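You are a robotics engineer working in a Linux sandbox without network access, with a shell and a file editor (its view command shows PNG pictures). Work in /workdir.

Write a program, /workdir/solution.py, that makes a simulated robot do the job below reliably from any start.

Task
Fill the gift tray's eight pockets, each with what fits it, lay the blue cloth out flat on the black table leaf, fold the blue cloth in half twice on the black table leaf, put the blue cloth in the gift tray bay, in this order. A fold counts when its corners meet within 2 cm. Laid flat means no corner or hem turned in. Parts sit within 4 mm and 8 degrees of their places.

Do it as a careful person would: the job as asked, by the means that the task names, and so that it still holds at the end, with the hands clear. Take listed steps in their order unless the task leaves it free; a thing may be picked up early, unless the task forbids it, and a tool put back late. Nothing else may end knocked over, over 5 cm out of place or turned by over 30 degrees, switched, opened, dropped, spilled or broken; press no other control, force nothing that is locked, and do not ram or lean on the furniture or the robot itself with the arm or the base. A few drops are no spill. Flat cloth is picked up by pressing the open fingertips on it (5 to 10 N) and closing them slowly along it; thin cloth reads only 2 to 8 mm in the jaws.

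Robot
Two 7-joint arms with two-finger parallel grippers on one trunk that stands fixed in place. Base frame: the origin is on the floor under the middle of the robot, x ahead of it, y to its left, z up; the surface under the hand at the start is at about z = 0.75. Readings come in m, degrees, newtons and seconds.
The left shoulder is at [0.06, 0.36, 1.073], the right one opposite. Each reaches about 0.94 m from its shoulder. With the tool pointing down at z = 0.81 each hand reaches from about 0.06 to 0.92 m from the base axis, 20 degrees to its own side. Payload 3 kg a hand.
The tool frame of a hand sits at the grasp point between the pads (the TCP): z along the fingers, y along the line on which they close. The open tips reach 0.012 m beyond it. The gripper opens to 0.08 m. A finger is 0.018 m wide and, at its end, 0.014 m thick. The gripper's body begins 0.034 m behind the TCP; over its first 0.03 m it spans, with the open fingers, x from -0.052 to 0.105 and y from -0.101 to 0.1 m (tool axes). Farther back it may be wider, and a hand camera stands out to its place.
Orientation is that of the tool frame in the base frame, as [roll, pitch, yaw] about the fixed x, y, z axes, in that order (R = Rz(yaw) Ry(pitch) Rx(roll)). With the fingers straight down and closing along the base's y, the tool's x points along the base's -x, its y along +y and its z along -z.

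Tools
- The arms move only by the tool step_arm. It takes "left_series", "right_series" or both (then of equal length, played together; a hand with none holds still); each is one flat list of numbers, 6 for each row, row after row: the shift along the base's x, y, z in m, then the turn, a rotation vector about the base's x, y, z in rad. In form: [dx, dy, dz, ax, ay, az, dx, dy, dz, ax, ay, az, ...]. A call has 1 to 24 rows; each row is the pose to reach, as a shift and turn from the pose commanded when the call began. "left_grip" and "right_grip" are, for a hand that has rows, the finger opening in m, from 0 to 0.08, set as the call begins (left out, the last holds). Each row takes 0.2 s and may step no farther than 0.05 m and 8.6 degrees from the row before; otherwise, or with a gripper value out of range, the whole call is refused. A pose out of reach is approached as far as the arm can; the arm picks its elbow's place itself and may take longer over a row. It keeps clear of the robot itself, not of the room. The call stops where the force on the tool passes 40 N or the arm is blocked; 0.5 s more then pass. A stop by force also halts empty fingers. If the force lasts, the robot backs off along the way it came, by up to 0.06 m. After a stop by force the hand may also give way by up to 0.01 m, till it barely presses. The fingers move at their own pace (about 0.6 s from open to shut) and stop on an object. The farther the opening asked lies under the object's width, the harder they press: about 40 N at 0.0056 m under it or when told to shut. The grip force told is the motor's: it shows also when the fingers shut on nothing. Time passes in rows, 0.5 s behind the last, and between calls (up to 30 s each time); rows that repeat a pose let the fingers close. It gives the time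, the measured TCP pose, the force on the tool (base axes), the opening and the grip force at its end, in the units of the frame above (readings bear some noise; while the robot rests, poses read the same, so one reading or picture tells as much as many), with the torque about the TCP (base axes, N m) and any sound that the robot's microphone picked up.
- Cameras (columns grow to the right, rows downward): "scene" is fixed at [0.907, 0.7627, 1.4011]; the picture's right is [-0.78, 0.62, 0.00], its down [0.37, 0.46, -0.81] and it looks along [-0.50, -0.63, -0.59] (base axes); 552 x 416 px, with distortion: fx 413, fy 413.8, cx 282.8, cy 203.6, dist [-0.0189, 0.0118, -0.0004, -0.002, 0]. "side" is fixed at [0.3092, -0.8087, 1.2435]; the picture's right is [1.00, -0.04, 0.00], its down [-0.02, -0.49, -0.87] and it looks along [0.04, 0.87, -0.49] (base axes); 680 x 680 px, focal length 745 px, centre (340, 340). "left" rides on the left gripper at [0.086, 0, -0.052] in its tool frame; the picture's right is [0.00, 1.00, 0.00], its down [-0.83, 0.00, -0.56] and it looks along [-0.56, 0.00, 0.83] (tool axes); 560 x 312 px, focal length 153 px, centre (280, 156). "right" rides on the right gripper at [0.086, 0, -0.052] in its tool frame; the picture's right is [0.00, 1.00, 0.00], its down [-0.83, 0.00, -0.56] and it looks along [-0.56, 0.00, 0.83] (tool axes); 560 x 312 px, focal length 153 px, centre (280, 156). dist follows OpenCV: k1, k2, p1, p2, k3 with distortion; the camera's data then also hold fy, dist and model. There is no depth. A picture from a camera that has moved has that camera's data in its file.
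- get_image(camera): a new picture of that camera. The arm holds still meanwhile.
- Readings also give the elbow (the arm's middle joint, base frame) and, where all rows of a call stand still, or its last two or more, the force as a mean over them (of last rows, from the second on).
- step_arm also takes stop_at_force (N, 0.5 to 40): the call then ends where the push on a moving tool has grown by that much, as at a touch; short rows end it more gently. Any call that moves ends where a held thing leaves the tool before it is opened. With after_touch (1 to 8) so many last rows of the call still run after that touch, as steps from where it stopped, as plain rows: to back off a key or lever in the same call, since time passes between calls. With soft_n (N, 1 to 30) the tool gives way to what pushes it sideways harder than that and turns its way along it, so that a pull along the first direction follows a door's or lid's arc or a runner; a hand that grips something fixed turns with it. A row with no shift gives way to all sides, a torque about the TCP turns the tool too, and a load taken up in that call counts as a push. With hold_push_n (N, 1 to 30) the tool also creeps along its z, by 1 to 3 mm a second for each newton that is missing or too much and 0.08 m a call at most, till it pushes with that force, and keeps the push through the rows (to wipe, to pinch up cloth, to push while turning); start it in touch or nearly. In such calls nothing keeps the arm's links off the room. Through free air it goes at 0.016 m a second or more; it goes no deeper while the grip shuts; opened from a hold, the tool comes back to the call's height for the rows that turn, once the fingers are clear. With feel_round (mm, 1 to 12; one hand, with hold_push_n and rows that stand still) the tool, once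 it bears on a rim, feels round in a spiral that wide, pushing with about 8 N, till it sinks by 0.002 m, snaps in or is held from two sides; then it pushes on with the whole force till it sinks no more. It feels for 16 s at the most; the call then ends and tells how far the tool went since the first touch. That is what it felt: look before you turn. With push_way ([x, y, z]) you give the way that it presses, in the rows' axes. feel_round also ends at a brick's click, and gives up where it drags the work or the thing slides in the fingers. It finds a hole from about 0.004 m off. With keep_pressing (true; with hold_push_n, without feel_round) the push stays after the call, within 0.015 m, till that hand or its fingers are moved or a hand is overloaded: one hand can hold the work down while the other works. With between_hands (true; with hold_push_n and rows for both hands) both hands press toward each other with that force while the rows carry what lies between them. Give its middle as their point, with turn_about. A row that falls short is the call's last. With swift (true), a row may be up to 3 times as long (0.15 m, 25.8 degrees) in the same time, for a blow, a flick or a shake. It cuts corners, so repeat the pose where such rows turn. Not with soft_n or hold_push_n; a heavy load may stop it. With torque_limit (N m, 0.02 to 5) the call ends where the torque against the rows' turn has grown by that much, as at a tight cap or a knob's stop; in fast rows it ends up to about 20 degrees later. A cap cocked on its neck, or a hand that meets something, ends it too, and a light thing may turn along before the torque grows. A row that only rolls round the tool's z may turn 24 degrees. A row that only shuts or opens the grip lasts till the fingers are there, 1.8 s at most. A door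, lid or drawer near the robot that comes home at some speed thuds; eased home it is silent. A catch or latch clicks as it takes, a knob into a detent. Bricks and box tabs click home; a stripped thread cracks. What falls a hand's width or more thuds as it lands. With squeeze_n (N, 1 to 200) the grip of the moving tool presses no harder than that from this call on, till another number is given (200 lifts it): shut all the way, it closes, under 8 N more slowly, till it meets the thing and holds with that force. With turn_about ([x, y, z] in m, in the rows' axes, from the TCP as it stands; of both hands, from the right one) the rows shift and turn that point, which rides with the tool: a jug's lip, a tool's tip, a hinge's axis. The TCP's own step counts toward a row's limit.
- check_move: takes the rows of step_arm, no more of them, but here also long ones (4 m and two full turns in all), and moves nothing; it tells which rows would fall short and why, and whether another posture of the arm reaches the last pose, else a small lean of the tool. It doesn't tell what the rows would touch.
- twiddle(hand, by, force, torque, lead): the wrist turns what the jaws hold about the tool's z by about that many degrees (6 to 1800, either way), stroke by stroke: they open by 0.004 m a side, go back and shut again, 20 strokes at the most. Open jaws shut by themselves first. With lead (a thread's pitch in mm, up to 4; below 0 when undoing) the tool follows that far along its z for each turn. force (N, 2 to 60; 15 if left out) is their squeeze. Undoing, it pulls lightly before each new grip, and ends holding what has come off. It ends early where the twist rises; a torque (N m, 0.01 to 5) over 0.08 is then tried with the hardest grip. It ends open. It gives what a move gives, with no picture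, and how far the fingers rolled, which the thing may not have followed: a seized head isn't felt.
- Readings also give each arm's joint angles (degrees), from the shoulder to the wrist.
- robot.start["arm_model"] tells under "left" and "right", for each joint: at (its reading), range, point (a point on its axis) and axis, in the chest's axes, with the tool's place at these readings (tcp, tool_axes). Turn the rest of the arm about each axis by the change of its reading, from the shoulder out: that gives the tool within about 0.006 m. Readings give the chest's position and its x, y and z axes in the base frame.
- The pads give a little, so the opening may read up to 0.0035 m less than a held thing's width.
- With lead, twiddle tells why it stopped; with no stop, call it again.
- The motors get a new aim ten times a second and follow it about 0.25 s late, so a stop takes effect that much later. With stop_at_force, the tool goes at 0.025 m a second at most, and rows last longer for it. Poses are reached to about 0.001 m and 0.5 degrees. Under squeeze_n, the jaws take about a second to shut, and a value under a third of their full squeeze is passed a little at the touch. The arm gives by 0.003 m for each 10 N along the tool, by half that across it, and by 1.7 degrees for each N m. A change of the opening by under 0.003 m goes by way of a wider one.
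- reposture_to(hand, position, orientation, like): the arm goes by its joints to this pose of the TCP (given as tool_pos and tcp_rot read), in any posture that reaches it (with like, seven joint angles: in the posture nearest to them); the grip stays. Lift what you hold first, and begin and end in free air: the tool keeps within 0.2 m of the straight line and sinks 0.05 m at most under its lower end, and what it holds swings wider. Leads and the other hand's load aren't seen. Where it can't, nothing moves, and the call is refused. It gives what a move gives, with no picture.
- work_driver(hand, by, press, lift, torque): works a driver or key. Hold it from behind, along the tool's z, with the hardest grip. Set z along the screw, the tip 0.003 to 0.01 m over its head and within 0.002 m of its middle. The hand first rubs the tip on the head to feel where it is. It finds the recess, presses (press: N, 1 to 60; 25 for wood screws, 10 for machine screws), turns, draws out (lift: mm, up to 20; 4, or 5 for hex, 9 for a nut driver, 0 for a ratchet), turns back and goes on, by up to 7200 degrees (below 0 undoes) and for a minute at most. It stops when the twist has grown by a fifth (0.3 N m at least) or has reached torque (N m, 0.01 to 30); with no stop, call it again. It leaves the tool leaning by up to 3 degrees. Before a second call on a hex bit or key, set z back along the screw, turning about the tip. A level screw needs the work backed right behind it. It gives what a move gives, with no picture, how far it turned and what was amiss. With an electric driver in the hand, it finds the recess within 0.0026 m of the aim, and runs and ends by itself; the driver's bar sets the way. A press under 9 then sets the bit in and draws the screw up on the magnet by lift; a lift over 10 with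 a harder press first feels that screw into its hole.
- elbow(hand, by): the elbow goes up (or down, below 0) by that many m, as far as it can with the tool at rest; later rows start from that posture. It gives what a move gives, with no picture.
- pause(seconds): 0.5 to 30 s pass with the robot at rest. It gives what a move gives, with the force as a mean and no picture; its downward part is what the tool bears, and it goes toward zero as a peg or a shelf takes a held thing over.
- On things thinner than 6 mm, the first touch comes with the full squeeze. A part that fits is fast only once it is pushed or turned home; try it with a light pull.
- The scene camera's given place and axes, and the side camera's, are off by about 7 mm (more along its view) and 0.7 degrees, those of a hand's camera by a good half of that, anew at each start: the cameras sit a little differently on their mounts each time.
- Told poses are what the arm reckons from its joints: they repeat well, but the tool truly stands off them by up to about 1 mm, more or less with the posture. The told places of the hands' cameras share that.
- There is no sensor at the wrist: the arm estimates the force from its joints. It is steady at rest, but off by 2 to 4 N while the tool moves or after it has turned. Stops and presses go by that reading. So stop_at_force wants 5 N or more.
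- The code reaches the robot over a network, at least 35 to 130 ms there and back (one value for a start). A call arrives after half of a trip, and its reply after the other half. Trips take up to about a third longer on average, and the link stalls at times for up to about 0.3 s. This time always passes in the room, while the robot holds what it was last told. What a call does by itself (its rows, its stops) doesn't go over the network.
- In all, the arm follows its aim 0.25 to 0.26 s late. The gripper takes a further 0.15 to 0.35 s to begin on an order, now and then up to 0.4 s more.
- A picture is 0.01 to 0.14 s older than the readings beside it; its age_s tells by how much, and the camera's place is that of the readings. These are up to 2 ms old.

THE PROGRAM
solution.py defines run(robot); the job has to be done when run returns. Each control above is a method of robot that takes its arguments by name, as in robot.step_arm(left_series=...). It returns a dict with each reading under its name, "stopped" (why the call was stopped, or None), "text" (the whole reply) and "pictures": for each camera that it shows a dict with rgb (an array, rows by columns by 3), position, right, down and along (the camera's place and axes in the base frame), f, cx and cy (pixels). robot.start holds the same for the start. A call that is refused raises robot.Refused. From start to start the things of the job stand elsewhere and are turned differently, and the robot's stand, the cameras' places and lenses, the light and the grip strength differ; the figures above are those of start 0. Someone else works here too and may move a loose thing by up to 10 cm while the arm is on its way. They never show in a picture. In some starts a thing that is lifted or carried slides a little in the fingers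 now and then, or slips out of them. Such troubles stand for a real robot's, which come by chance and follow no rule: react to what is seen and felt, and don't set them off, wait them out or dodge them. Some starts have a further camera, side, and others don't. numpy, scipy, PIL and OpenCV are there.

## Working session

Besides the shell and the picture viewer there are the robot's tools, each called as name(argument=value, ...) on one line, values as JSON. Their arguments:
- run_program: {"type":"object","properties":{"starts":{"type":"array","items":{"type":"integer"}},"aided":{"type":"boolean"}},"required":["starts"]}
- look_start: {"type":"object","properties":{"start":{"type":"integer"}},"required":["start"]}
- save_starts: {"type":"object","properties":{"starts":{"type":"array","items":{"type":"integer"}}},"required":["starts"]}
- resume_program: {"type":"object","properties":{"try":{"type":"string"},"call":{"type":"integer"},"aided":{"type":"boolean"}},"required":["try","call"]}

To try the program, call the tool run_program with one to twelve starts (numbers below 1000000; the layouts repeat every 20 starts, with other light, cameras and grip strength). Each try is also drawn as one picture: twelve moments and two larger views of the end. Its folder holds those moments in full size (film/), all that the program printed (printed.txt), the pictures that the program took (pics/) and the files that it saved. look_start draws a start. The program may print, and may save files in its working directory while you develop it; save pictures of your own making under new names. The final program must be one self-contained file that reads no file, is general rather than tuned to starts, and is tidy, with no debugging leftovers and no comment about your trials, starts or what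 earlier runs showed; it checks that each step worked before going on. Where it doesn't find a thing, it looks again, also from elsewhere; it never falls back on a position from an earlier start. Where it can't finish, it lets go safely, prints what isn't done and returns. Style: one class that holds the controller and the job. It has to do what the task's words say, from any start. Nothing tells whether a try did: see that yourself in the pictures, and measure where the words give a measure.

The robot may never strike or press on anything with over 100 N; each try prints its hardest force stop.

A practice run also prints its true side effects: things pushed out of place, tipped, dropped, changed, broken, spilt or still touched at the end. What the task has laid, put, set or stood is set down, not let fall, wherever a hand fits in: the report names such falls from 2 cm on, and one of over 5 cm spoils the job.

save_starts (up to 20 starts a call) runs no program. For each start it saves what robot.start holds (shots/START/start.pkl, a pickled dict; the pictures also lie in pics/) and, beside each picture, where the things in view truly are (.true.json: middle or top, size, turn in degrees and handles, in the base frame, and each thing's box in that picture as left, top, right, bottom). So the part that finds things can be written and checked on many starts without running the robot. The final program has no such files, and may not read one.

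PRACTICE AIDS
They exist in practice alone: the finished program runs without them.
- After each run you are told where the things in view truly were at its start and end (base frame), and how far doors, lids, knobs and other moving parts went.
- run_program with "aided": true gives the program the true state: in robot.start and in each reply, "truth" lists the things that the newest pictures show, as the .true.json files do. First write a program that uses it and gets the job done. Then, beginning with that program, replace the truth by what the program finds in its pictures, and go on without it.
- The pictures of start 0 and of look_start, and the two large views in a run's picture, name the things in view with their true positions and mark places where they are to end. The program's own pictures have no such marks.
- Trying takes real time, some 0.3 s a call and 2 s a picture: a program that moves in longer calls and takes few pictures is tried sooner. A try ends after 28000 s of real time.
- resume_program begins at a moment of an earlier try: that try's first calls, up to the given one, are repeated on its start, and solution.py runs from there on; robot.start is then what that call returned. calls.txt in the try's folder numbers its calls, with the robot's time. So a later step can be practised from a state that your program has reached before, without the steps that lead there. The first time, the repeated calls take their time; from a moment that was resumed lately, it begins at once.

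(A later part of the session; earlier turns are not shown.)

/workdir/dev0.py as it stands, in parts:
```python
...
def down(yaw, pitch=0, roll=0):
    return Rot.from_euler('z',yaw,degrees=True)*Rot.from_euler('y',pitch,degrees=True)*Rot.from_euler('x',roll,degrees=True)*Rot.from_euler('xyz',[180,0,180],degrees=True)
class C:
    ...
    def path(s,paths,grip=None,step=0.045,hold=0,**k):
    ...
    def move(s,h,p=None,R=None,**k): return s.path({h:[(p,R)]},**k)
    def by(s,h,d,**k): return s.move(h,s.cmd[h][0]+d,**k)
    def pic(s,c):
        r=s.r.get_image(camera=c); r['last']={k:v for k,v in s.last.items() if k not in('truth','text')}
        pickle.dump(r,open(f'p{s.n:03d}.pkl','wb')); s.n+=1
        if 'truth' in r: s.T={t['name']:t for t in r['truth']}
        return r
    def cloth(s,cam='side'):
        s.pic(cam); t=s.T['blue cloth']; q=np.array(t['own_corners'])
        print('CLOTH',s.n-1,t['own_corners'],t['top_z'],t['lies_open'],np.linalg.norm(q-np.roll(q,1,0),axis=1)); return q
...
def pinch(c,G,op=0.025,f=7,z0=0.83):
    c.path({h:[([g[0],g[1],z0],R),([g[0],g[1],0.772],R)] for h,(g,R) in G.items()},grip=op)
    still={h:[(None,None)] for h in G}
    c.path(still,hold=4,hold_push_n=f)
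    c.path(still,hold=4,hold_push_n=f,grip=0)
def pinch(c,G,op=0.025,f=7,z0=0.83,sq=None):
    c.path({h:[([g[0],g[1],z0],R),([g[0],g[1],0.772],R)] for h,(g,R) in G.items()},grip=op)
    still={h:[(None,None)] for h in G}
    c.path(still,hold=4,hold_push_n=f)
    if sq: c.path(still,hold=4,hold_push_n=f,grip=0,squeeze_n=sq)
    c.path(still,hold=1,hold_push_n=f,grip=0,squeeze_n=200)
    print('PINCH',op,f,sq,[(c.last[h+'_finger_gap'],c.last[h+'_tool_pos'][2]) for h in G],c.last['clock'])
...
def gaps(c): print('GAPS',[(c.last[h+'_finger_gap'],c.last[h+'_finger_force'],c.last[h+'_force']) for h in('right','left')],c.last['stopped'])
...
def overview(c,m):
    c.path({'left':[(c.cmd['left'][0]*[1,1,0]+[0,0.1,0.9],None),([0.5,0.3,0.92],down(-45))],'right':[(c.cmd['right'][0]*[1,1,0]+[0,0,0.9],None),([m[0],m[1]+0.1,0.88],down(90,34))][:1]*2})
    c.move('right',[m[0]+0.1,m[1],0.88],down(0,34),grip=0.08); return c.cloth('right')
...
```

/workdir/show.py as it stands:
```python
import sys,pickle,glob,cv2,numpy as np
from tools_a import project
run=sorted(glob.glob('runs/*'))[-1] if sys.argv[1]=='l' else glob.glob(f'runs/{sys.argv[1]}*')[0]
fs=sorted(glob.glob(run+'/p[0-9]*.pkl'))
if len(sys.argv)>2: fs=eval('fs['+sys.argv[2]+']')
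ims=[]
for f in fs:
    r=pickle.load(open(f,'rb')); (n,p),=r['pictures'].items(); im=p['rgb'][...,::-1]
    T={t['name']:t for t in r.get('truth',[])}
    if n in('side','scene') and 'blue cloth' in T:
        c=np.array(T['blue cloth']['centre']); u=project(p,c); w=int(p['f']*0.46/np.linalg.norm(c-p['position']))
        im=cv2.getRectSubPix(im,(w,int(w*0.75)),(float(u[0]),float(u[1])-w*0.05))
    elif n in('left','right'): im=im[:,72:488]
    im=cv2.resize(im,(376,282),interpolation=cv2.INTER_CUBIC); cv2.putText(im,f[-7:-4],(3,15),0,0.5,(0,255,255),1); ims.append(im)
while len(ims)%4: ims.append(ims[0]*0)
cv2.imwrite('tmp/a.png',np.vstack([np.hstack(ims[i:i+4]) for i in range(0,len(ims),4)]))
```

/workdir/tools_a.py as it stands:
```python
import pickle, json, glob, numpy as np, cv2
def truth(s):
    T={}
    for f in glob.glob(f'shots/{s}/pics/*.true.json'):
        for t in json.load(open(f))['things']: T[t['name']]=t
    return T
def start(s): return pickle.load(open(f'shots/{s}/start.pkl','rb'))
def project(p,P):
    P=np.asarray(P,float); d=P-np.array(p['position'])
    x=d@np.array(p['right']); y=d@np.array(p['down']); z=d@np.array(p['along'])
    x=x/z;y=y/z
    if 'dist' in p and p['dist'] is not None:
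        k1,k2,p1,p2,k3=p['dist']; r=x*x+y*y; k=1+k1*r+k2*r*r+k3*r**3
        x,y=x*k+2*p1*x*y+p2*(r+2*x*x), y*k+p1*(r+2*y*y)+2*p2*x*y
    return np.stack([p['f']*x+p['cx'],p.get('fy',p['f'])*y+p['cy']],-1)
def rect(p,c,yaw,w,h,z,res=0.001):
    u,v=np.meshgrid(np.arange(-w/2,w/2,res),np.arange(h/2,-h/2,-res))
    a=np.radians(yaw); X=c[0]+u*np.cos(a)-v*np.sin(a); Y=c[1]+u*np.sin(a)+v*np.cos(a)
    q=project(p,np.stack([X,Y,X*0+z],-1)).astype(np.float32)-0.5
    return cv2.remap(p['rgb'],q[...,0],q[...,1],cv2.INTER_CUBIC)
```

View /workdir/tmp/a.png

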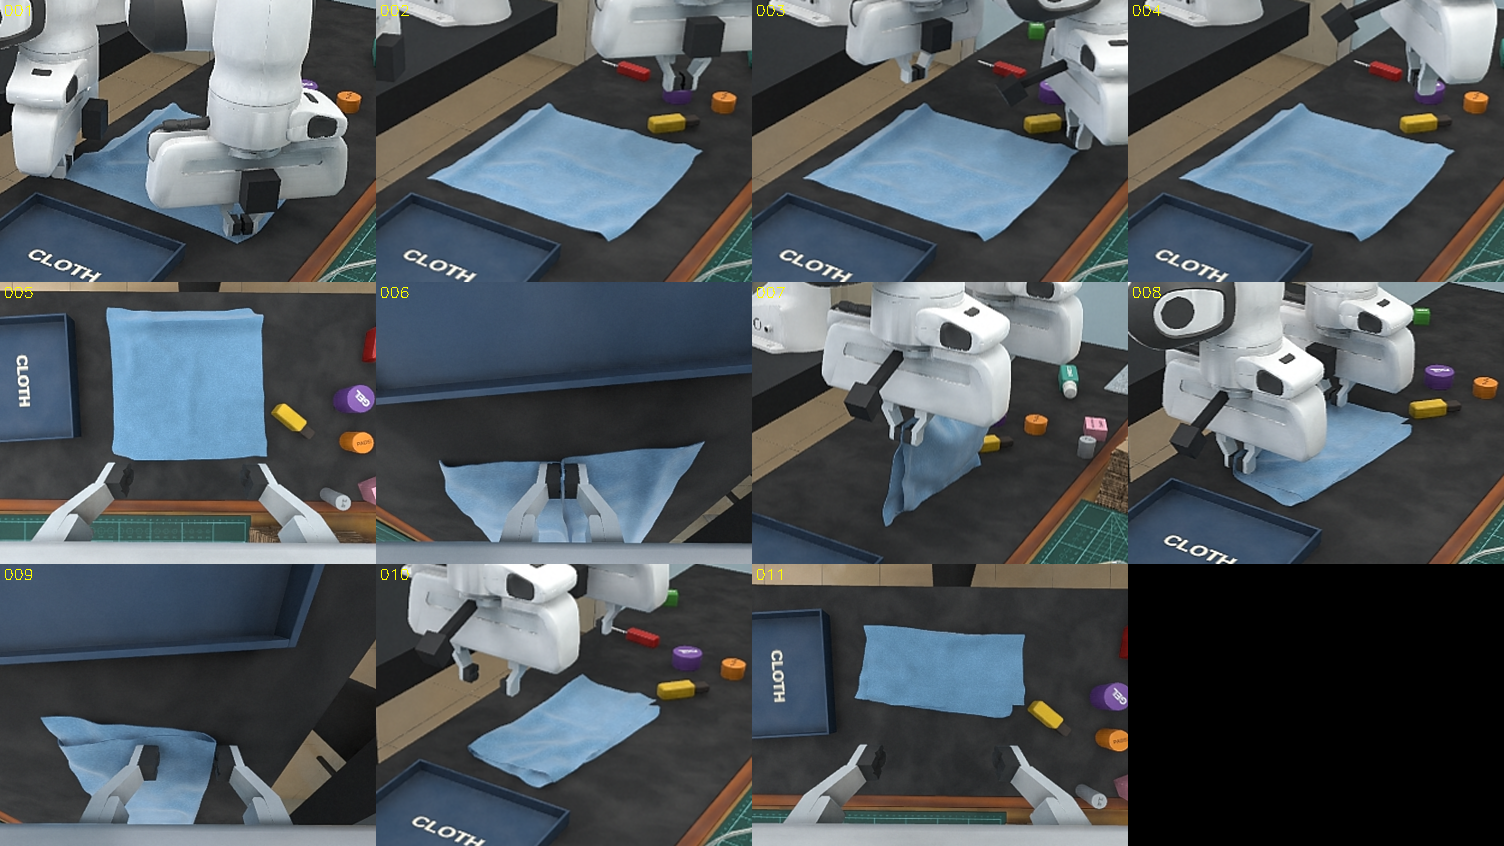

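```bash
cd /workdir; cat > solution.py <<'E'
import sys; sys.path.insert(0,'/workdir')
from dev0 import *
def run(robot):
    c=C(robot); c.v=False
    q=c.cloth(); m=np.array(c.T['blue cloth']['centre'])
    g=np.array([0.492,-0.047,0.752])
    c.move('right',[g[0],g[1],0.86],down(-4))
    pinch(c,{'right':(g,down(-4))},op=0.044,z0=0.8); c.pic('right')
    c.move('right',[g[0],g[1],0.9],step=0.02); c.cloth(); gaps(c); c.pic('right')
    c.path({'right':[([g[0],0.03,0.895],None),([g[0],0.01,0.865],None),([g[0],-0.07,0.785],None),([g[0],-0.10,0.77],None)]},step=0.012); c.cloth()
    c.move('right',grip=0.04); c.pic('right'); c.by('right',Z*0.08); q=c.cloth()
    overview(c,np.array(c.T['blue cloth']['centre']))
E
```

```text
(no output)
```

resume_program(try="017_start12", call=87, aided=true)

```text
start 12: the program ran to its end; ended at 168 s after 18 calls; force stops 0; side effects: none; picture: runs/018_start12/film.png
truly, at the start (base frame, m): gift tray middle [0.501, -0.36, 0.758], turned 4.0 degrees; cleaner bottle middle [0.574, 0.398, 0.763], turned -68.0 degrees; mini driver middle [0.422, 0.249, 0.758], turned 171.0 degrees; lens brush middle [0.559, 0.121, 0.759], turned 51.0 degrees; gel pot middle [0.525, 0.209, 0.761], turned -134.0 degrees; pad pot middle [0.589, 0.215, 0.76], turned 103.0 degrees; screw vial middle [0.674, 0.18, 0.763], turned -15.0 degrees; hook box middle [0.663, 0.254, 0.759], turned 111.0 degrees; wax cube middle [0.402, 0.418, 0.761], turned 31.0 degrees; blue cloth middle [0.502, -0.055, 0.764], its own corners [[0.474, 0.041, 0.751], [0.483, -0.073, 0.752], [0.484, -0.156, 0.751], [0.592, 0.008, 0.751]], 34% lying open; black table leaf top [0.518, 0.0, 0.75], turned -90.0 degrees; gift tray bay top [0.497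, -0.301, 0.753], turned 4.0 degrees; left temple arm middle [0.75, -0.159, 0.779], turned to -0.0 degrees (shut 85.0, open 0.0); corner tab middle [0.754, 0.212, 0.805], turned to 0.0 degrees (shut 0.0, open 90.0); lid ear middle [0.762, 0.256, 0.804], turned to 0.0 degrees (shut 0.0, open 90.0); box near end wall middle [0.746, 0.166, 0.806], turned to 3.0 degrees (shut 0.0, open 90.0)
truly, at the end (base frame, m): gift tray middle [0.501, -0.36, 0.758], turned 4.0 degrees; cleaner bottle middle [0.574, 0.398, 0.763], turned -68.0 degrees; mini driver middle [0.422, 0.249, 0.758], turned 171.0 degrees; lens brush middle [0.559, 0.121, 0.759], turned 51.0 degrees; gel pot middle [0.525, 0.209, 0.761], turned -134.0 degrees; pad pot middle [0.589, 0.215, 0.76], turned 103.0 degrees; screw vial middle [0.674, 0.18, 0.763], turned -15.0 degrees; hook box middle [0.663, 0.254, 0.759], turned 111.0 degrees; wax cube middle [0.402, 0.418, 0.761], turned 31.0 degrees; blue cloth middle [0.489, -0.036, 0.761], its own corners [[0.52, 0.02, 0.752], [0.545, -0.005, 0.765], [0.526, -0.116, 0.756], [0.515, 0.052, 0.759]], 26% lying open; black table leaf top [0.518, 0.0, 0.75], turned -90.0 degrees; gift tray bay top [0.497, -0.301, 0.753], turned 4.0 degrees; left temple arm middle [0.75, -0.159, 0.779], turned to -0.0 degrees (shut 85.0, open 0.0); corner tab middle [0.741, 0.116, 0.804], turned to 0.0 degrees (shut 0.0, open 90.0); corner tab middle [0.741, 0.119, 0.807], turned to 5.0 degrees (shut 0.0, open 90.0); box near end wall middle [0.745, 0.164, 0.803], turned to 0.0 degrees (shut 0.0, open 90.0)
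truly, parts that move: left temple arm turns from 85 (shut) to 0 (open) degrees: -0 at the start, -0 to -0 on the way, -0 at the end; corner tab turns from 0 (shut) to 90 (open) degrees: 0 at the start, 0 to 0 on the way, 0 at the end; lid ear turns from 0 (shut) to 90 (open) degrees: 0 at the start, 0 to 0 on the way, 0 at the end; box near end wall turns from 0 (shut) to 90 (open) degrees: 3 at the start, 0 to 3 on the way, 0 at the end; corner tab turns from 0 (shut) to 90 (open) degrees: 0 at the start, 0 to 0 on the way, 0 at the end; corner tab turns from 0 (shut) to 90 (open) degrees: 5 at the start, 0 to 5 on the way, 5 at the end; lid ear turns from 0 (shut) to 90 (open) degrees: 0 at the start, 0 to 0 on the way, 0 at the end; lid ear turns from 0 (shut) to 90 (open) degrees: 90 at the start, 90 to 90 on the way, 90 at the end
CLOTH 0 [[0.538, 0.085, 0.751], [0.533, -0.159, 0.751], [0.53, -0.181, 0.756], [0.555, 0.057, 0.759]] 0.764 0.52 [0.0337 0.2441 0.0228 0.2393]
PINCH 0.044 7 0 5 [(0.0095, 13.5, 0.7638)] 3.9
CLOTH 2 [[0.54, -0.038, 0.772], [0.542, -0.041, 0.793], [0.524, -0.161, 0.755], [0.526, 0.042, 0.759]] 0.896 0.27 [0.0822 0.0213 0.1272 0.203 ]
GAPS [(0.0021, 5.3, [0.0, -1.3, -1.3]), (0.0403, 0.1, [0.4, 0.9, -0.2])] None
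CLOTH 4 [[0.525, 0.008, 0.761], [0.545, -0.018, 0.764], [0.523, -0.122, 0.758], [0.512, 0.051, 0.759]] 0.796 0.25 [0.045  0.0329 0.1065 0.1734]
CLOTH 6 [[0.52, 0.02, 0.752], [0.545, -0.005, 0.765], [0.526, -0.116, 0.756], [0.515, 0.052, 0.759]] 0.796 0.26 [0.0331 0.0377 0.113  0.1684]
CLOTH 7 [[0.52, 0.02, 0.752], [0.545, -0.005, 0.765], [0.526, -0.116, 0.756], [0.515, 0.052, 0.759]] 0.796 0.26 [0.0331 0.0377 0.113  0.1684]
```

```bash
cd /workdir; python3 show.py l
```

```text
(no output)
```

View /workdir/tmp/a.png

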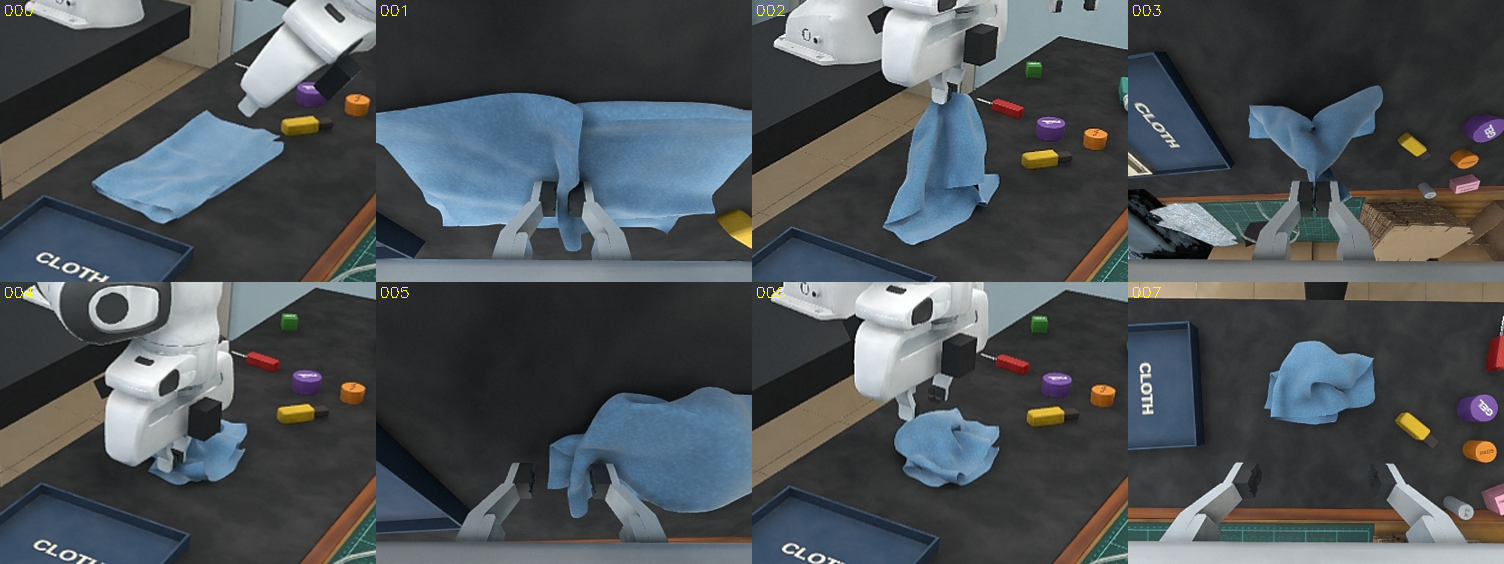

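```bash
cd /workdir && ls && cat dev0.py && cat tools_a.py && cat show.py && cat solution.py && ls runs
```

```text
__pycache__
dev0.py
pics
runs
shots
show.py
solution.py
start0
tmp
tools_a.py
zoom.py
zoom2.py
import numpy as np, time, pickle, os
from scipy.spatial.transform import Rotation as Rot
np.set_printoptions(precision=4,suppress=True,linewidth=200)
def down(yaw, pitch=0, roll=0):
    return Rot.from_euler('z',yaw,degrees=True)*Rot.from_euler('y',pitch,degrees=True)*Rot.from_euler('x',roll,degrees=True)*Rot.from_euler('xyz',[180,0,180],degrees=True)
class C:
    def __init__(s,robot):
        s.r=robot; s.last=robot.start
        if 'left_tool_pos' not in s.last: s.last=robot.pause(seconds=0.5)
        s.cmd={h:s.meas(h) for h in('left','right')}
        s.n=0; s.v=True
    def meas(s,h): return (np.array(s.last[h+'_tool_pos']),Rot.from_euler('xyz',s.last[h+'_tcp_rot'],degrees=True))
    def path(s,paths,grip=None,step=0.045,hold=0,**k):
        hs=list(paths); poses={h:[] for h in hs}; cur={h:s.cmd[h] for h in hs}
        for i in range(len(paths[hs[0]])):
            seg={}
            for h in hs:
                p,R=paths[h][i]; p=cur[h][0] if p is None else np.array(p,float); R=cur[h][1] if R is None else R
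                seg[h]=(cur[h][0],cur[h][1],p-cur[h][0],(R*cur[h][1].inv()).as_rotvec()); cur[h]=(p,R)
            n=int(max(max(1,np.ceil(np.linalg.norm(g[2])/step),np.ceil(np.linalg.norm(g[3])/0.14)) for g in seg.values()))
            for h,g in seg.items(): poses[h]+=[(g[0]+g[2]*j/n,Rot.from_rotvec(g[3]*j/n)*g[1]) for j in range(1,n+1)]
        for h in hs: poses[h]+=[poses[h][-1]]*hold
        for i in range(0,len(poses[hs[0]]),24):
            a={}
            for h in hs:
                ch=poses[h][i:i+24]; p0,R0=s.cmd[h]
                a[h+'_series']=[float(x) for p,R in ch for x in [*(p-p0),*(R*R0.inv()).as_rotvec()]]
                if grip is not None: a[h+'_grip']=grip
                s.cmd[h]=ch[-1]
            t=time.time(); s.last=s.r.step_arm(**a,**k)
            for h in hs:
                m=s.meas(h)
                if s.v: print(h[0],s.last['clock'],f'({time.time()-t:.1f})',s.cmd[h][0],m[0],'F',s.last[h+'_force'],'gap',s.last[h+'_finger_gap'],s.last[h+'_finger_force'],s.last['stopped'],s.extra())
                if s.last['stopped'] or 'hold_push_n' in k or (np.linalg.norm(m[0]-s.cmd[h][0])>0.0015 and np.linalg.norm(s.last[h+'_force'])<4): s.cmd[h]=(m[0],s.cmd[h][1] if not s.last['stopped'] else m[1])
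            if s.last['stopped']: break
        return s.last
    def extra(s):
        return {k:v for k,v in s.last.items() if not k.startswith(('left_','right_','chest','left joints','right joints')) and k not in('text','truth','pictures','clock','stopped')} or ''
    def move(s,h,p=None,R=None,**k): return s.path({h:[(p,R)]},**k)
    def by(s,h,d,**k): return s.move(h,s.cmd[h][0]+d,**k)
    def pic(s,c):
        r=s.r.get_image(camera=c); r['last']={k:v for k,v in s.last.items() if k not in('truth','text')}
        pickle.dump(r,open(f'p{s.n:03d}.pkl','wb')); s.n+=1
        if 'truth' in r: s.T={t['name']:t for t in r['truth']}
        return r
    def cloth(s,cam='side'):
        s.pic(cam); t=s.T['blue cloth']; q=np.array(t['own_corners'])
        print('CLOTH',s.n-1,t['own_corners'],t['top_z'],t['lies_open'],np.linalg.norm(q-np.roll(q,1,0),axis=1)); return q
def wrap(a,c=0,p=360): return (a-c+p/2)%p-p/2+c
def unit(v): return v/np.linalg.norm(v)
def ang(v): return np.degrees(np.arctan2(v[1],v[0]))
def pinch(c,G,op=0.025,f=7,z0=0.83):
    c.path({h:[([g[0],g[1],z0],R),([g[0],g[1],0.772],R)] for h,(g,R) in G.items()},grip=op)
    still={h:[(None,None)] for h in G}
    c.path(still,hold=4,hold_push_n=f)
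    c.path(still,hold=4,hold_push_n=f,grip=0)
def pinch(c,G,op=0.025,f=7,z0=0.83,sq=None):
    c.path({h:[([g[0],g[1],z0],R),([g[0],g[1],0.772],R)] for h,(g,R) in G.items()},grip=op)
    still={h:[(None,None)] for h in G}
    c.path(still,hold=4,hold_push_n=f)
    if sq: c.path(still,hold=4,hold_push_n=f,grip=0,squeeze_n=sq)
    c.path(still,hold=1,hold_push_n=f,grip=0,squeeze_n=200)
    print('PINCH',op,f,sq,[(c.last[h+'_finger_gap'],c.last[h+'_tool_pos'][2]) for h in G],c.last['clock'])
def pinch(c,G,op=0.03,f=7,z0=0.83,shut=0.001):
    c.path({h:[([g[0],g[1],z0],R),([g[0],g[1],0.769],R)] for h,(g,R) in G.items()},grip=op)
    still={h:[(None,None)] for h in G}
    c.path(still,hold=3,hold_push_n=f)
    c.path(still,hold=1,hold_push_n=f,grip=shut)
    print('PINCH',op,f,shut,[(c.last[h+'_finger_gap'],c.last[h+'_finger_force'],c.last[h+'_tool_pos'][2]) for h in G],c.last['clock'])
def gaps(c): print('GAPS',[(c.last[h+'_finger_gap'],c.last[h+'_finger_force'],c.last[h+'_force']) for h in('right','left')],c.last['stopped'])
Z=np.array([0,0,1.])
def edge_grip(a,b,m,along=0.013,inset=0.017):
    # a: right corner, b: left corner, m: middle of the cloth
    e=unit((b-a)*[1,1,0]); n=np.array([-e[1],e[0],0]); n*=np.sign(n@(m-a))
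    return {'right':(a+e*along+n*inset,down(ang(e))),'left':(b-e*along+n*inset,down(ang(-e)))},e,n
def ready(c,G,z=0.88):
    c.path({h:[([g[0],g[1]+(0.06 if h=='left' else -0.06),z],R)] for h,(g,R) in G.items()})
def overview(c,m):
    c.path({'left':[(c.cmd['left'][0]*[1,1,0]+[0,0.1,0.9],None),([0.5,0.3,0.92],down(-45))],'right':[(c.cmd['right'][0]*[1,1,0]+[0,0,0.9],None),([m[0],m[1]+0.1,0.88],down(90,34))][:1]*2})
    c.move('right',[m[0]+0.1,m[1],0.88],down(0,34),grip=0.08); return c.cloth('right')
def pinch(c,G,op=0.03,f=7,z0=0.83,shut=0,sq=5):
    c.path({h:[([g[0],g[1],z0],R),([g[0],g[1],max(0.769,g[2]+0.018)],R)] for h,(g,R) in G.items()},grip=op)
    still={h:[(None,None)] for h in G}
    c.path(still,hold=3,hold_push_n=f); t=c.last['clock']
    c.path(still,hold=1,hold_push_n=f,grip=shut,squeeze_n=sq)
    print('PINCH',op,f,shut,sq,[(c.last[h+'_finger_gap'],c.last[h+'_finger_force'],c.last[h+'_tool_pos'][2]) for h in G],round(c.last['clock']-t,1))
import pickle, json, glob, numpy as np, cv2
def truth(s):
    T={}
    for f in glob.glob(f'shots/{s}/pics/*.true.json'):
        for t in json.load(open(f))['things']: T[t['name']]=t
    return T
def start(s): return pickle.load(open(f'shots/{s}/start.pkl','rb'))
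def project(p,P):
    P=np.asarray(P,float); d=P-np.array(p['position'])
    x=d@np.array(p['right']); y=d@np.array(p['down']); z=d@np.array(p['along'])
    x=x/z;y=y/z
    if 'dist' in p and p['dist'] is not None:
        k1,k2,p1,p2,k3=p['dist']; r=x*x+y*y; k=1+k1*r+k2*r*r+k3*r**3
        x,y=x*k+2*p1*x*y+p2*(r+2*x*x), y*k+p1*(r+2*y*y)+2*p2*x*y
    return np.stack([p['f']*x+p['cx'],p.get('fy',p['f'])*y+p['cy']],-1)
def rect(p,c,yaw,w,h,z,res=0.001):
    u,v=np.meshgrid(np.arange(-w/2,w/2,res),np.arange(h/2,-h/2,-res))
    a=np.radians(yaw); X=c[0]+u*np.cos(a)-v*np.sin(a); Y=c[1]+u*np.sin(a)+v*np.cos(a)
    q=project(p,np.stack([X,Y,X*0+z],-1)).astype(np.float32)-0.5
    return cv2.remap(p['rgb'],q[...,0],q[...,1],cv2.INTER_CUBIC)
import sys,pickle,glob,cv2,numpy as np
from tools_a import project
run=sorted(glob.glob('runs/*'))[-1] if sys.argv[1]=='l' else glob.glob(f'runs/{sys.argv[1]}*')[0]
fs=sorted(glob.glob(run+'/p[0-9]*.pkl'))
if len(sys.argv)>2: fs=eval('fs['+sys.argv[2]+']')
ims=[]
for f in fs:
    r=pickle.load(open(f,'rb')); (n,p),=r['pictures'].items(); im=p['rgb'][...,::-1]
    T={t['name']:t for t in r.get('truth',[])}
    if n in('side','scene') and 'blue cloth' in T:
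        c=np.array(T['blue cloth']['centre']); u=project(p,c); w=int(p['f']*0.46/np.linalg.norm(c-p['position']))
        im=cv2.getRectSubPix(im,(w,int(w*0.75)),(float(u[0]),float(u[1])-w*0.05))
    elif n in('left','right'): im=im[:,72:488]
    im=cv2.resize(im,(376,282),interpolation=cv2.INTER_CUBIC); cv2.putText(im,f[-7:-4],(3,15),0,0.5,(0,255,255),1); ims.append(im)
while len(ims)%4: ims.append(ims[0]*0)
cv2.imwrite('tmp/a.png',np.vstack([np.hstack(ims[i:i+4]) for i in range(0,len(ims),4)]))
import sys; sys.path.insert(0,'/workdir')
from dev0 import *
def run(robot):
    c=C(robot); c.v=False
    q=c.cloth(); m=np.array(c.T['blue cloth']['centre'])
    g=np.array([0.492,-0.047,0.752])
    c.move('right',[g[0],g[1],0.86],down(-4))
    pinch(c,{'right':(g,down(-4))},op=0.044,z0=0.8); c.pic('right')
    c.move('right',[g[0],g[1],0.9],step=0.02); c.cloth(); gaps(c); c.pic('right')
    c.path({'right':[([g[0],0.03,0.895],None),([g[0],0.01,0.865],None),([g[0],-0.07,0.785],None),([g[0],-0.10,0.77],None)]},step=0.012); c.cloth()
    c.move('right',grip=0.04); c.pic('right'); c.by('right',Z*0.08); q=c.cloth()
    overview(c,np.array(c.T['blue cloth']['centre']))
002_start0
003_start12
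004_start12
005_start12
006_start12
007_start12
008_start12
009_start12
010_start12
011_start12
012_start12
013_start12
014_start12
015_start12
016_start12
017_start12
018_start12
```

```bash
cd /workdir && cat shots/0/pics/*scene*.true.json | head -150; cat runs/017_start12/solution.py; cat runs/016_start12/solution.py
```

```text
{"time_s": 0.0, "things": [{"name": "gift tray", "centre": [0.382, -0.228, 0.758], "size": [0.186, 0.284, 0.016], "yaw": -7.0, "tilt": 0, "foot_top_z": [0.75, 0.766], "box": [171, 133, 265, 194]}, {"name": "cleaner bottle", "centre": [0.398, 0.32, 0.763], "size": [0.096, 0.026, 0.026], "yaw": -135.0, "tilt": 0, "foot_top_z": [0.75, 0.776], "box": [332, 243, 345, 280]}, {"name": "mini driver", "centre": [0.54, 0.131, 0.758], "size": [0.084, 0.016, 0.016], "yaw": -135.0, "tilt": 0, "foot_top_z": [0.75, 0.766], "box": [230, 232, 241, 258]}, {"name": "lens brush", "centre": [0.529, 0.256, 0.759], "size": [0.068, 0.02, 0.018], "yaw": -170.0, "tilt": 0, "foot_top_z": [0.75, 0.768], "box": [260, 261, 287, 284]}, {"name": "gel pot", "centre": [0.429, 0.208, 0.761], "size": [0.04, 0.04, 0.022], "yaw": -27.0, "tilt": 0, "foot_top_z": [0.75, 0.772], "box": [287, 231, 304, 248]}, {"name": "pad pot", "centre": [0.492, 0.573, 0.76], "size": [0.031, 0.031, 0.02], "yaw": -49.0, "tilt": 0, "foot_top_z": [0.75, 0.77], "box": [393, 355, 414, 378]}, {"name": "screw vial", "centre": [0.584, 0.356, 0.763], "size": [0.022, 0.022, 0.026], "yaw": 23.0, "tilt": 0, "foot_top_z": [0.75, 0.776], "box": [277, 304, 289, 320]}, {"name": "hook box", "centre": [0.517, 0.337, 0.759], "size": [0.04, 0.028, 0.018], "yaw": -8.0, "tilt": 0, "foot_top_z": [0.75, 0.768], "box": [291, 281, 315, 302]}, {"name": "wax cube", "centre": [0.374, 0.414, 0.761], "size": [0.024, 0.024, 0.022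], "yaw": -104.0, "tilt": 0, "foot_top_z": [0.75, 0.772], "box": [370, 272, 388, 290]}, {"name": "blue cloth", "centre": [0.392, 0.049, 0.765], "corners": [[0.489, 0.042, 0.751], [0.362, 0.155, 0.751], [0.315, 0.103, 0.751], [0.42, -0.065, 0.751]], "top_z": 0.803, "own_corners": [[0.362, 0.155, 0.751], [0.368, 0.041, 0.75], [0.42, -0.065, 0.751], [0.458, 0.119, 0.751]], "lies_open": 0.35, "box": [225, 185, 307, 229]}, {"name": "black table leaf", "top": [0.418, 0.1, 0.75], "size": [1.28, 0.32], "yaw": -90.0}, {"name": "gift tray bay", "top": [0.389, -0.17, 0.753], "size": [0.176, 0.158], "yaw": -7.0}, {"name": "box near end wall", "centre": [0.646, 0.266, 0.806], "moves": "turns", "axis": [0.14, 0.99, -0.01], "pivot": [0.669, 0.32, 0.805], "now": 3.0, "shut_open": [0.0, 90.0], "box": [216, 272, 241, 297]}, {"name": "box near end wall", "centre": [0.645, 0.264, 0.803], "moves": "turns", "axis": [0.13, 0.99, -0.01], "pivot": [0.668, 0.318, 0.803], "now": 0.0, "shut_open": [0.0, 90.0]}, {"name": "corner tab", "centre": [0.641, 0.219, 0.807], "moves": "turns", "axis": [0.14, 0.99, -0.01], "pivot": [0.671, 0.319, 0.805], "now": 5.0, "shut_open": [0.0, 90.0], "box": [208, 261, 227, 277]}, {"name": "corner tab", "centre": [0.654, 0.312, 0.805], "moves": "turns", "axis": [0.14, 0.99, -0.01], "pivot": [0.671, 0.319, 0.805], "now": 0.0, "shut_open": [0.0, 90.0], "box": [228, 292, 248, 310]}]}import sys; sys.path.insert(0,'/workdir')
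from dev0 import *
def run(robot):
    c=C(robot); c.v=False
    q=c.cloth(); m=q.mean(0)
    c.move('right',[0.55,-0.2,0.88],down(45),grip=0.0)
    for a,b,ha,hb,ya,yb in ((2,1,'right','left',20,-45),(3,0,'left','right',-20,45)):
        e=unit((q[b]-q[a])*[1,1,0]); n=np.array([-e[1],e[0],0]); n*=np.sign(n@(m-q[a]))
        G={ha:(q[a]+e*0.003+n*0.014,down(ya)),hb:(q[b]-e*0.008+n*0.014,down(yb))}
        ready(c,G)
        c.path({h:[([g[0],g[1],0.8],R),([g[0],g[1],0.769],R)] for h,(g,R) in G.items()},grip=0.004)
        c.path({h:[(None,None)] for h in G},hold=3,hold_push_n=5)
        d=(0.244-np.linalg.norm(q[b]-q[a]))/2
        c.path({ha:[(c.cmd[ha][0]-e*d,None)],hb:[(c.cmd[hb][0]+e*d,None)]},step=0.003,hold_push_n=5); gaps(c); c.cloth()
        c.path({h:[(c.cmd[h][0]+Z*0.1,None),(c.cmd[h][0]+Z*0.12+[0,0.13 if h=='left' else -0.13,0],None)] for h in G}); q=c.cloth()
        c.path({'left':[([0.5,0.2,0.88],down(-45))],'right':[([0.5,-0.15,0.88],down(45))]})
    q=overview(c,m); m=q.mean(0)
    a=(q[1]+q[2])/2; b=(q[0]+q[3])/2
    G,e,n=edge_grip(a,b,q[0],0.013,0.0); ready(c,G)
    pinch(c,G,op=0.036,z0=0.8); c.pic('right')
    w=np.linalg.norm(G['left'][0]-G['right'][0])/2; y0=-0.045
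    def both(L,**k): c.path({h:[([x,y0+s*w,z],down(-90*s)) for x,z in L] for h,s in(('right',-1),('left',1))},**k); gaps(c)
    both([(m[0],0.9),(0.57,0.89)],step=0.02); c.cloth()
    both([(0.55,0.865),(0.47,0.785),(0.44,0.768)],step=0.012); c.cloth()
    both([(0.44,0.768)],grip=0.04,hold=1);c.pic('right')
    both([(0.44,0.85)]); q=c.cloth()
    overview(c,q.mean(0)-[0.06,0,0])
import sys; sys.path.insert(0,'/workdir')
from dev0 import *
def run(robot):
    c=C(robot); c.v=False
    q=c.cloth(); m=q.mean(0)
    G,e,n=edge_grip(q[2],q[3],m,0.013,0.023); ready(c,G)
    pinch(c,G,op=0.032,z0=0.8); c.pic('right')
    w=np.linalg.norm(G['left'][0]-G['right'][0])/2-0.001; y0=-0.045
    def both(L,**k): c.path({h:[([x,y0+s*w,z],down(-90*s)) for x,z in L] for h,s in(('right',-1),('left',1))},**k); gaps(c)
    both([(0.47,0.85),(0.58,1.02),(0.67,1.0)],step=0.03); c.cloth()
    both([(0.63,0.96),(0.45,0.785),(0.405,0.767)],step=0.02); c.cloth()
    both([(0.405,0.767)],grip=0.05,hold=1);c.pic('right')
    both([(0.405,0.85)]); q=c.cloth()
    overview(c,q.mean(0))
```

```bash
cd /workdir && cat runs/018_start12/printed.txt; cat > solution.py <<'EOF'
import sys; sys.path.insert(0,'/workdir')
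from dev0 import *
def run(robot):
    c=C(robot); c.v=False
    q=c.cloth(); m=np.array(c.T['blue cloth']['centre'])
    g=np.array([0.492,-0.047,0.752])
    c.move('right',[g[0],g[1],0.86],down(-4))
    pinch(c,{'right':(g,down(-4))},op=0.05,z0=0.8,f=10,sq=200); c.pic('right'); c.cloth()
    c.move('right',[g[0],g[1],0.80],step=0.01); c.cloth(); gaps(c); c.pic('right')
    c.move('right',[g[0],g[1],0.9],step=0.02); c.cloth(); gaps(c); c.pic('right'); c.pic('scene')
EOF
```

```text
CLOTH 0 [[0.538, 0.085, 0.751], [0.533, -0.159, 0.751], [0.53, -0.181, 0.756], [0.555, 0.057, 0.759]] 0.764 0.52 [0.0337 0.2441 0.0228 0.2393]
PINCH 0.044 7 0 5 [(0.0095, 13.5, 0.7638)] 3.9
CLOTH 2 [[0.54, -0.038, 0.772], [0.542, -0.041, 0.793], [0.524, -0.161, 0.755], [0.526, 0.042, 0.759]] 0.896 0.27 [0.0822 0.0213 0.1272 0.203 ]
GAPS [(0.0021, 5.3, [0.0, -1.3, -1.3]), (0.0403, 0.1, [0.4, 0.9, -0.2])] None
CLOTH 4 [[0.525, 0.008, 0.761], [0.545, -0.018, 0.764], [0.523, -0.122, 0.758], [0.512, 0.051, 0.759]] 0.796 0.25 [0.045  0.0329 0.1065 0.1734]
CLOTH 6 [[0.52, 0.02, 0.752], [0.545, -0.005, 0.765], [0.526, -0.116, 0.756], [0.515, 0.052, 0.759]] 0.796 0.26 [0.0331 0.0377 0.113  0.1684]
CLOTH 7 [[0.52, 0.02, 0.752], [0.545, -0.005, 0.765], [0.526, -0.116, 0.756], [0.515, 0.052, 0.759]] 0.796 0.26 [0.0331 0.0377 0.113  0.1684]
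```

resume_program(try="017_start12", call=87, aided=true)

```text
start 12: the program ran to its end; ended at 154 s after 14 calls; force stops 0; side effects: kit cloth is still touched; picture: runs/019_start12/film.png
truly, at the start (base frame, m): gift tray middle [0.501, -0.36, 0.758], turned 4.0 degrees; cleaner bottle middle [0.574, 0.398, 0.763], turned -68.0 degrees; mini driver middle [0.422, 0.249, 0.758], turned 171.0 degrees; lens brush middle [0.559, 0.121, 0.759], turned 51.0 degrees; gel pot middle [0.525, 0.209, 0.761], turned -134.0 degrees; pad pot middle [0.589, 0.215, 0.76], turned 103.0 degrees; screw vial middle [0.674, 0.18, 0.763], turned -15.0 degrees; hook box middle [0.663, 0.254, 0.759], turned 111.0 degrees; wax cube middle [0.402, 0.418, 0.761], turned 31.0 degrees; blue cloth middle [0.502, -0.055, 0.764], its own corners [[0.474, 0.041, 0.751], [0.483, -0.073, 0.752], [0.484, -0.156, 0.751], [0.592, 0.008, 0.751]], 34% lying open; black table leaf top [0.518, 0.0, 0.75], turned -90.0 degrees; gift tray bay top [0.497, -0.301, 0.753], turned 4.0 degrees; left temple arm middle [0.75, -0.159, 0.779], turned to -0.0 degrees (shut 85.0, open 0.0); corner tab middle [0.754, 0.212, 0.805], turned to 0.0 degrees (shut 0.0, open 90.0); lid ear middle [0.762, 0.256, 0.804], turned to 0.0 degrees (shut 0.0, open 90.0); box near end wall middle [0.746, 0.166, 0.806], turned to 3.0 degrees (shut 0.0, open 90.0)
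truly, at the end (base frame, m): gift tray middle [0.501, -0.36, 0.758], turned 4.0 degrees; cleaner bottle middle [0.574, 0.398, 0.763], turned -68.0 degrees; mini driver middle [0.422, 0.249, 0.758], turned 171.0 degrees; lens brush middle [0.559, 0.121, 0.759], turned 51.0 degrees; gel pot middle [0.525, 0.209, 0.761], turned -134.0 degrees; pad pot middle [0.589, 0.215, 0.76], turned 103.0 degrees; screw vial middle [0.674, 0.18, 0.763], turned -15.0 degrees; hook box middle [0.663, 0.254, 0.759], turned 111.0 degrees; wax cube middle [0.402, 0.418, 0.761], turned 31.0 degrees; blue cloth middle [0.496, -0.044, 0.809], its own corners [[0.542, -0.037, 0.776], [0.528, -0.041, 0.789], [0.497, -0.158, 0.757], [0.549, 0.043, 0.759]], 23% lying open; black table leaf top [0.518, 0.0, 0.75], turned -90.0 degrees; gift tray bay top [0.497, -0.301, 0.753], turned 4.0 degrees; lid ear middle [0.762, 0.256, 0.804], turned to 0.0 degrees (shut 0.0, open 90.0); lid ear middle [0.746, 0.416, 0.814], turned to 90.0 degrees (shut 0.0, open 90.0); corner tab middle [0.754, 0.212, 0.805], turned to 0.0 degrees (shut 0.0, open 90.0); corner tab middle [0.743, 0.389, 0.769], turned to 90.0 degrees (shut 0.0, open 90.0)
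truly, parts that move: left temple arm turns from 85 (shut) to 0 (open) degrees: -0 at the start, -0 to -0 on the way, -0 at the end; corner tab turns from 0 (shut) to 90 (open) degrees: 0 at the start, 0 to 0 on the way, 0 at the end; lid ear turns from 0 (shut) to 90 (open) degrees: 0 at the start, 0 to 0 on the way, 0 at the end; box near end wall turns from 0 (shut) to 90 (open) degrees: 3 at the start, 3 to 3 on the way, 3 at the end; corner tab turns from 0 (shut) to 90 (open) degrees: 0 at the start, 0 to 0 on the way, 0 at the end; corner tab turns from 0 (shut) to 90 (open) degrees: 5 at the start, 0 to 5 on the way, 0 at the end; lid ear turns from 0 (shut) to 90 (open) degrees: 0 at the start, 0 to 0 on the way, 0 at the end; lid ear turns from 0 (shut) to 90 (open) degrees: 90 at the start, 90 to 90 on the way, 90 at the end
CLOTH 0 [[0.538, 0.085, 0.751], [0.533, -0.159, 0.751], [0.53, -0.181, 0.756], [0.555, 0.057, 0.759]] 0.764 0.52 [0.0337 0.2441 0.0228 0.2393]
PINCH 0.05 10 0 200 [(0.0085, 31.6, 0.7638)] 2.2
CLOTH 2 [[0.538, 0.063, 0.751], [0.536, -0.138, 0.751], [0.533, -0.16, 0.756], [0.553, 0.043, 0.76]] 0.778 0.43 [0.0266 0.201  0.0228 0.204 ]
CLOTH 3 [[0.551, 0.052, 0.756], [0.538, -0.135, 0.751], [0.535, -0.163, 0.756], [0.555, 0.045, 0.758]] 0.796 0.44 [0.0083 0.1875 0.0286 0.209 ]
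GAPS [(0.0084, 30.9, [-0.3, 0.1, -0.1]), (0.0403, 0.1, [-1.1, 0.5, -1.3])] None
CLOTH 5 [[0.542, -0.038, 0.776], [0.528, -0.042, 0.789], [0.497, -0.158, 0.757], [0.549, 0.043, 0.759]] 0.899 0.23 [0.0831 0.0195 0.1243 0.2076]
GAPS [(0.0084, 31.2, [0.7, -1.4, -1.4]), (0.0403, 0.0, [-0.2, 0.9, 0.5])] None
```

```bash
cd /workdir && python3 show.py l
```

```text
(no output)
```

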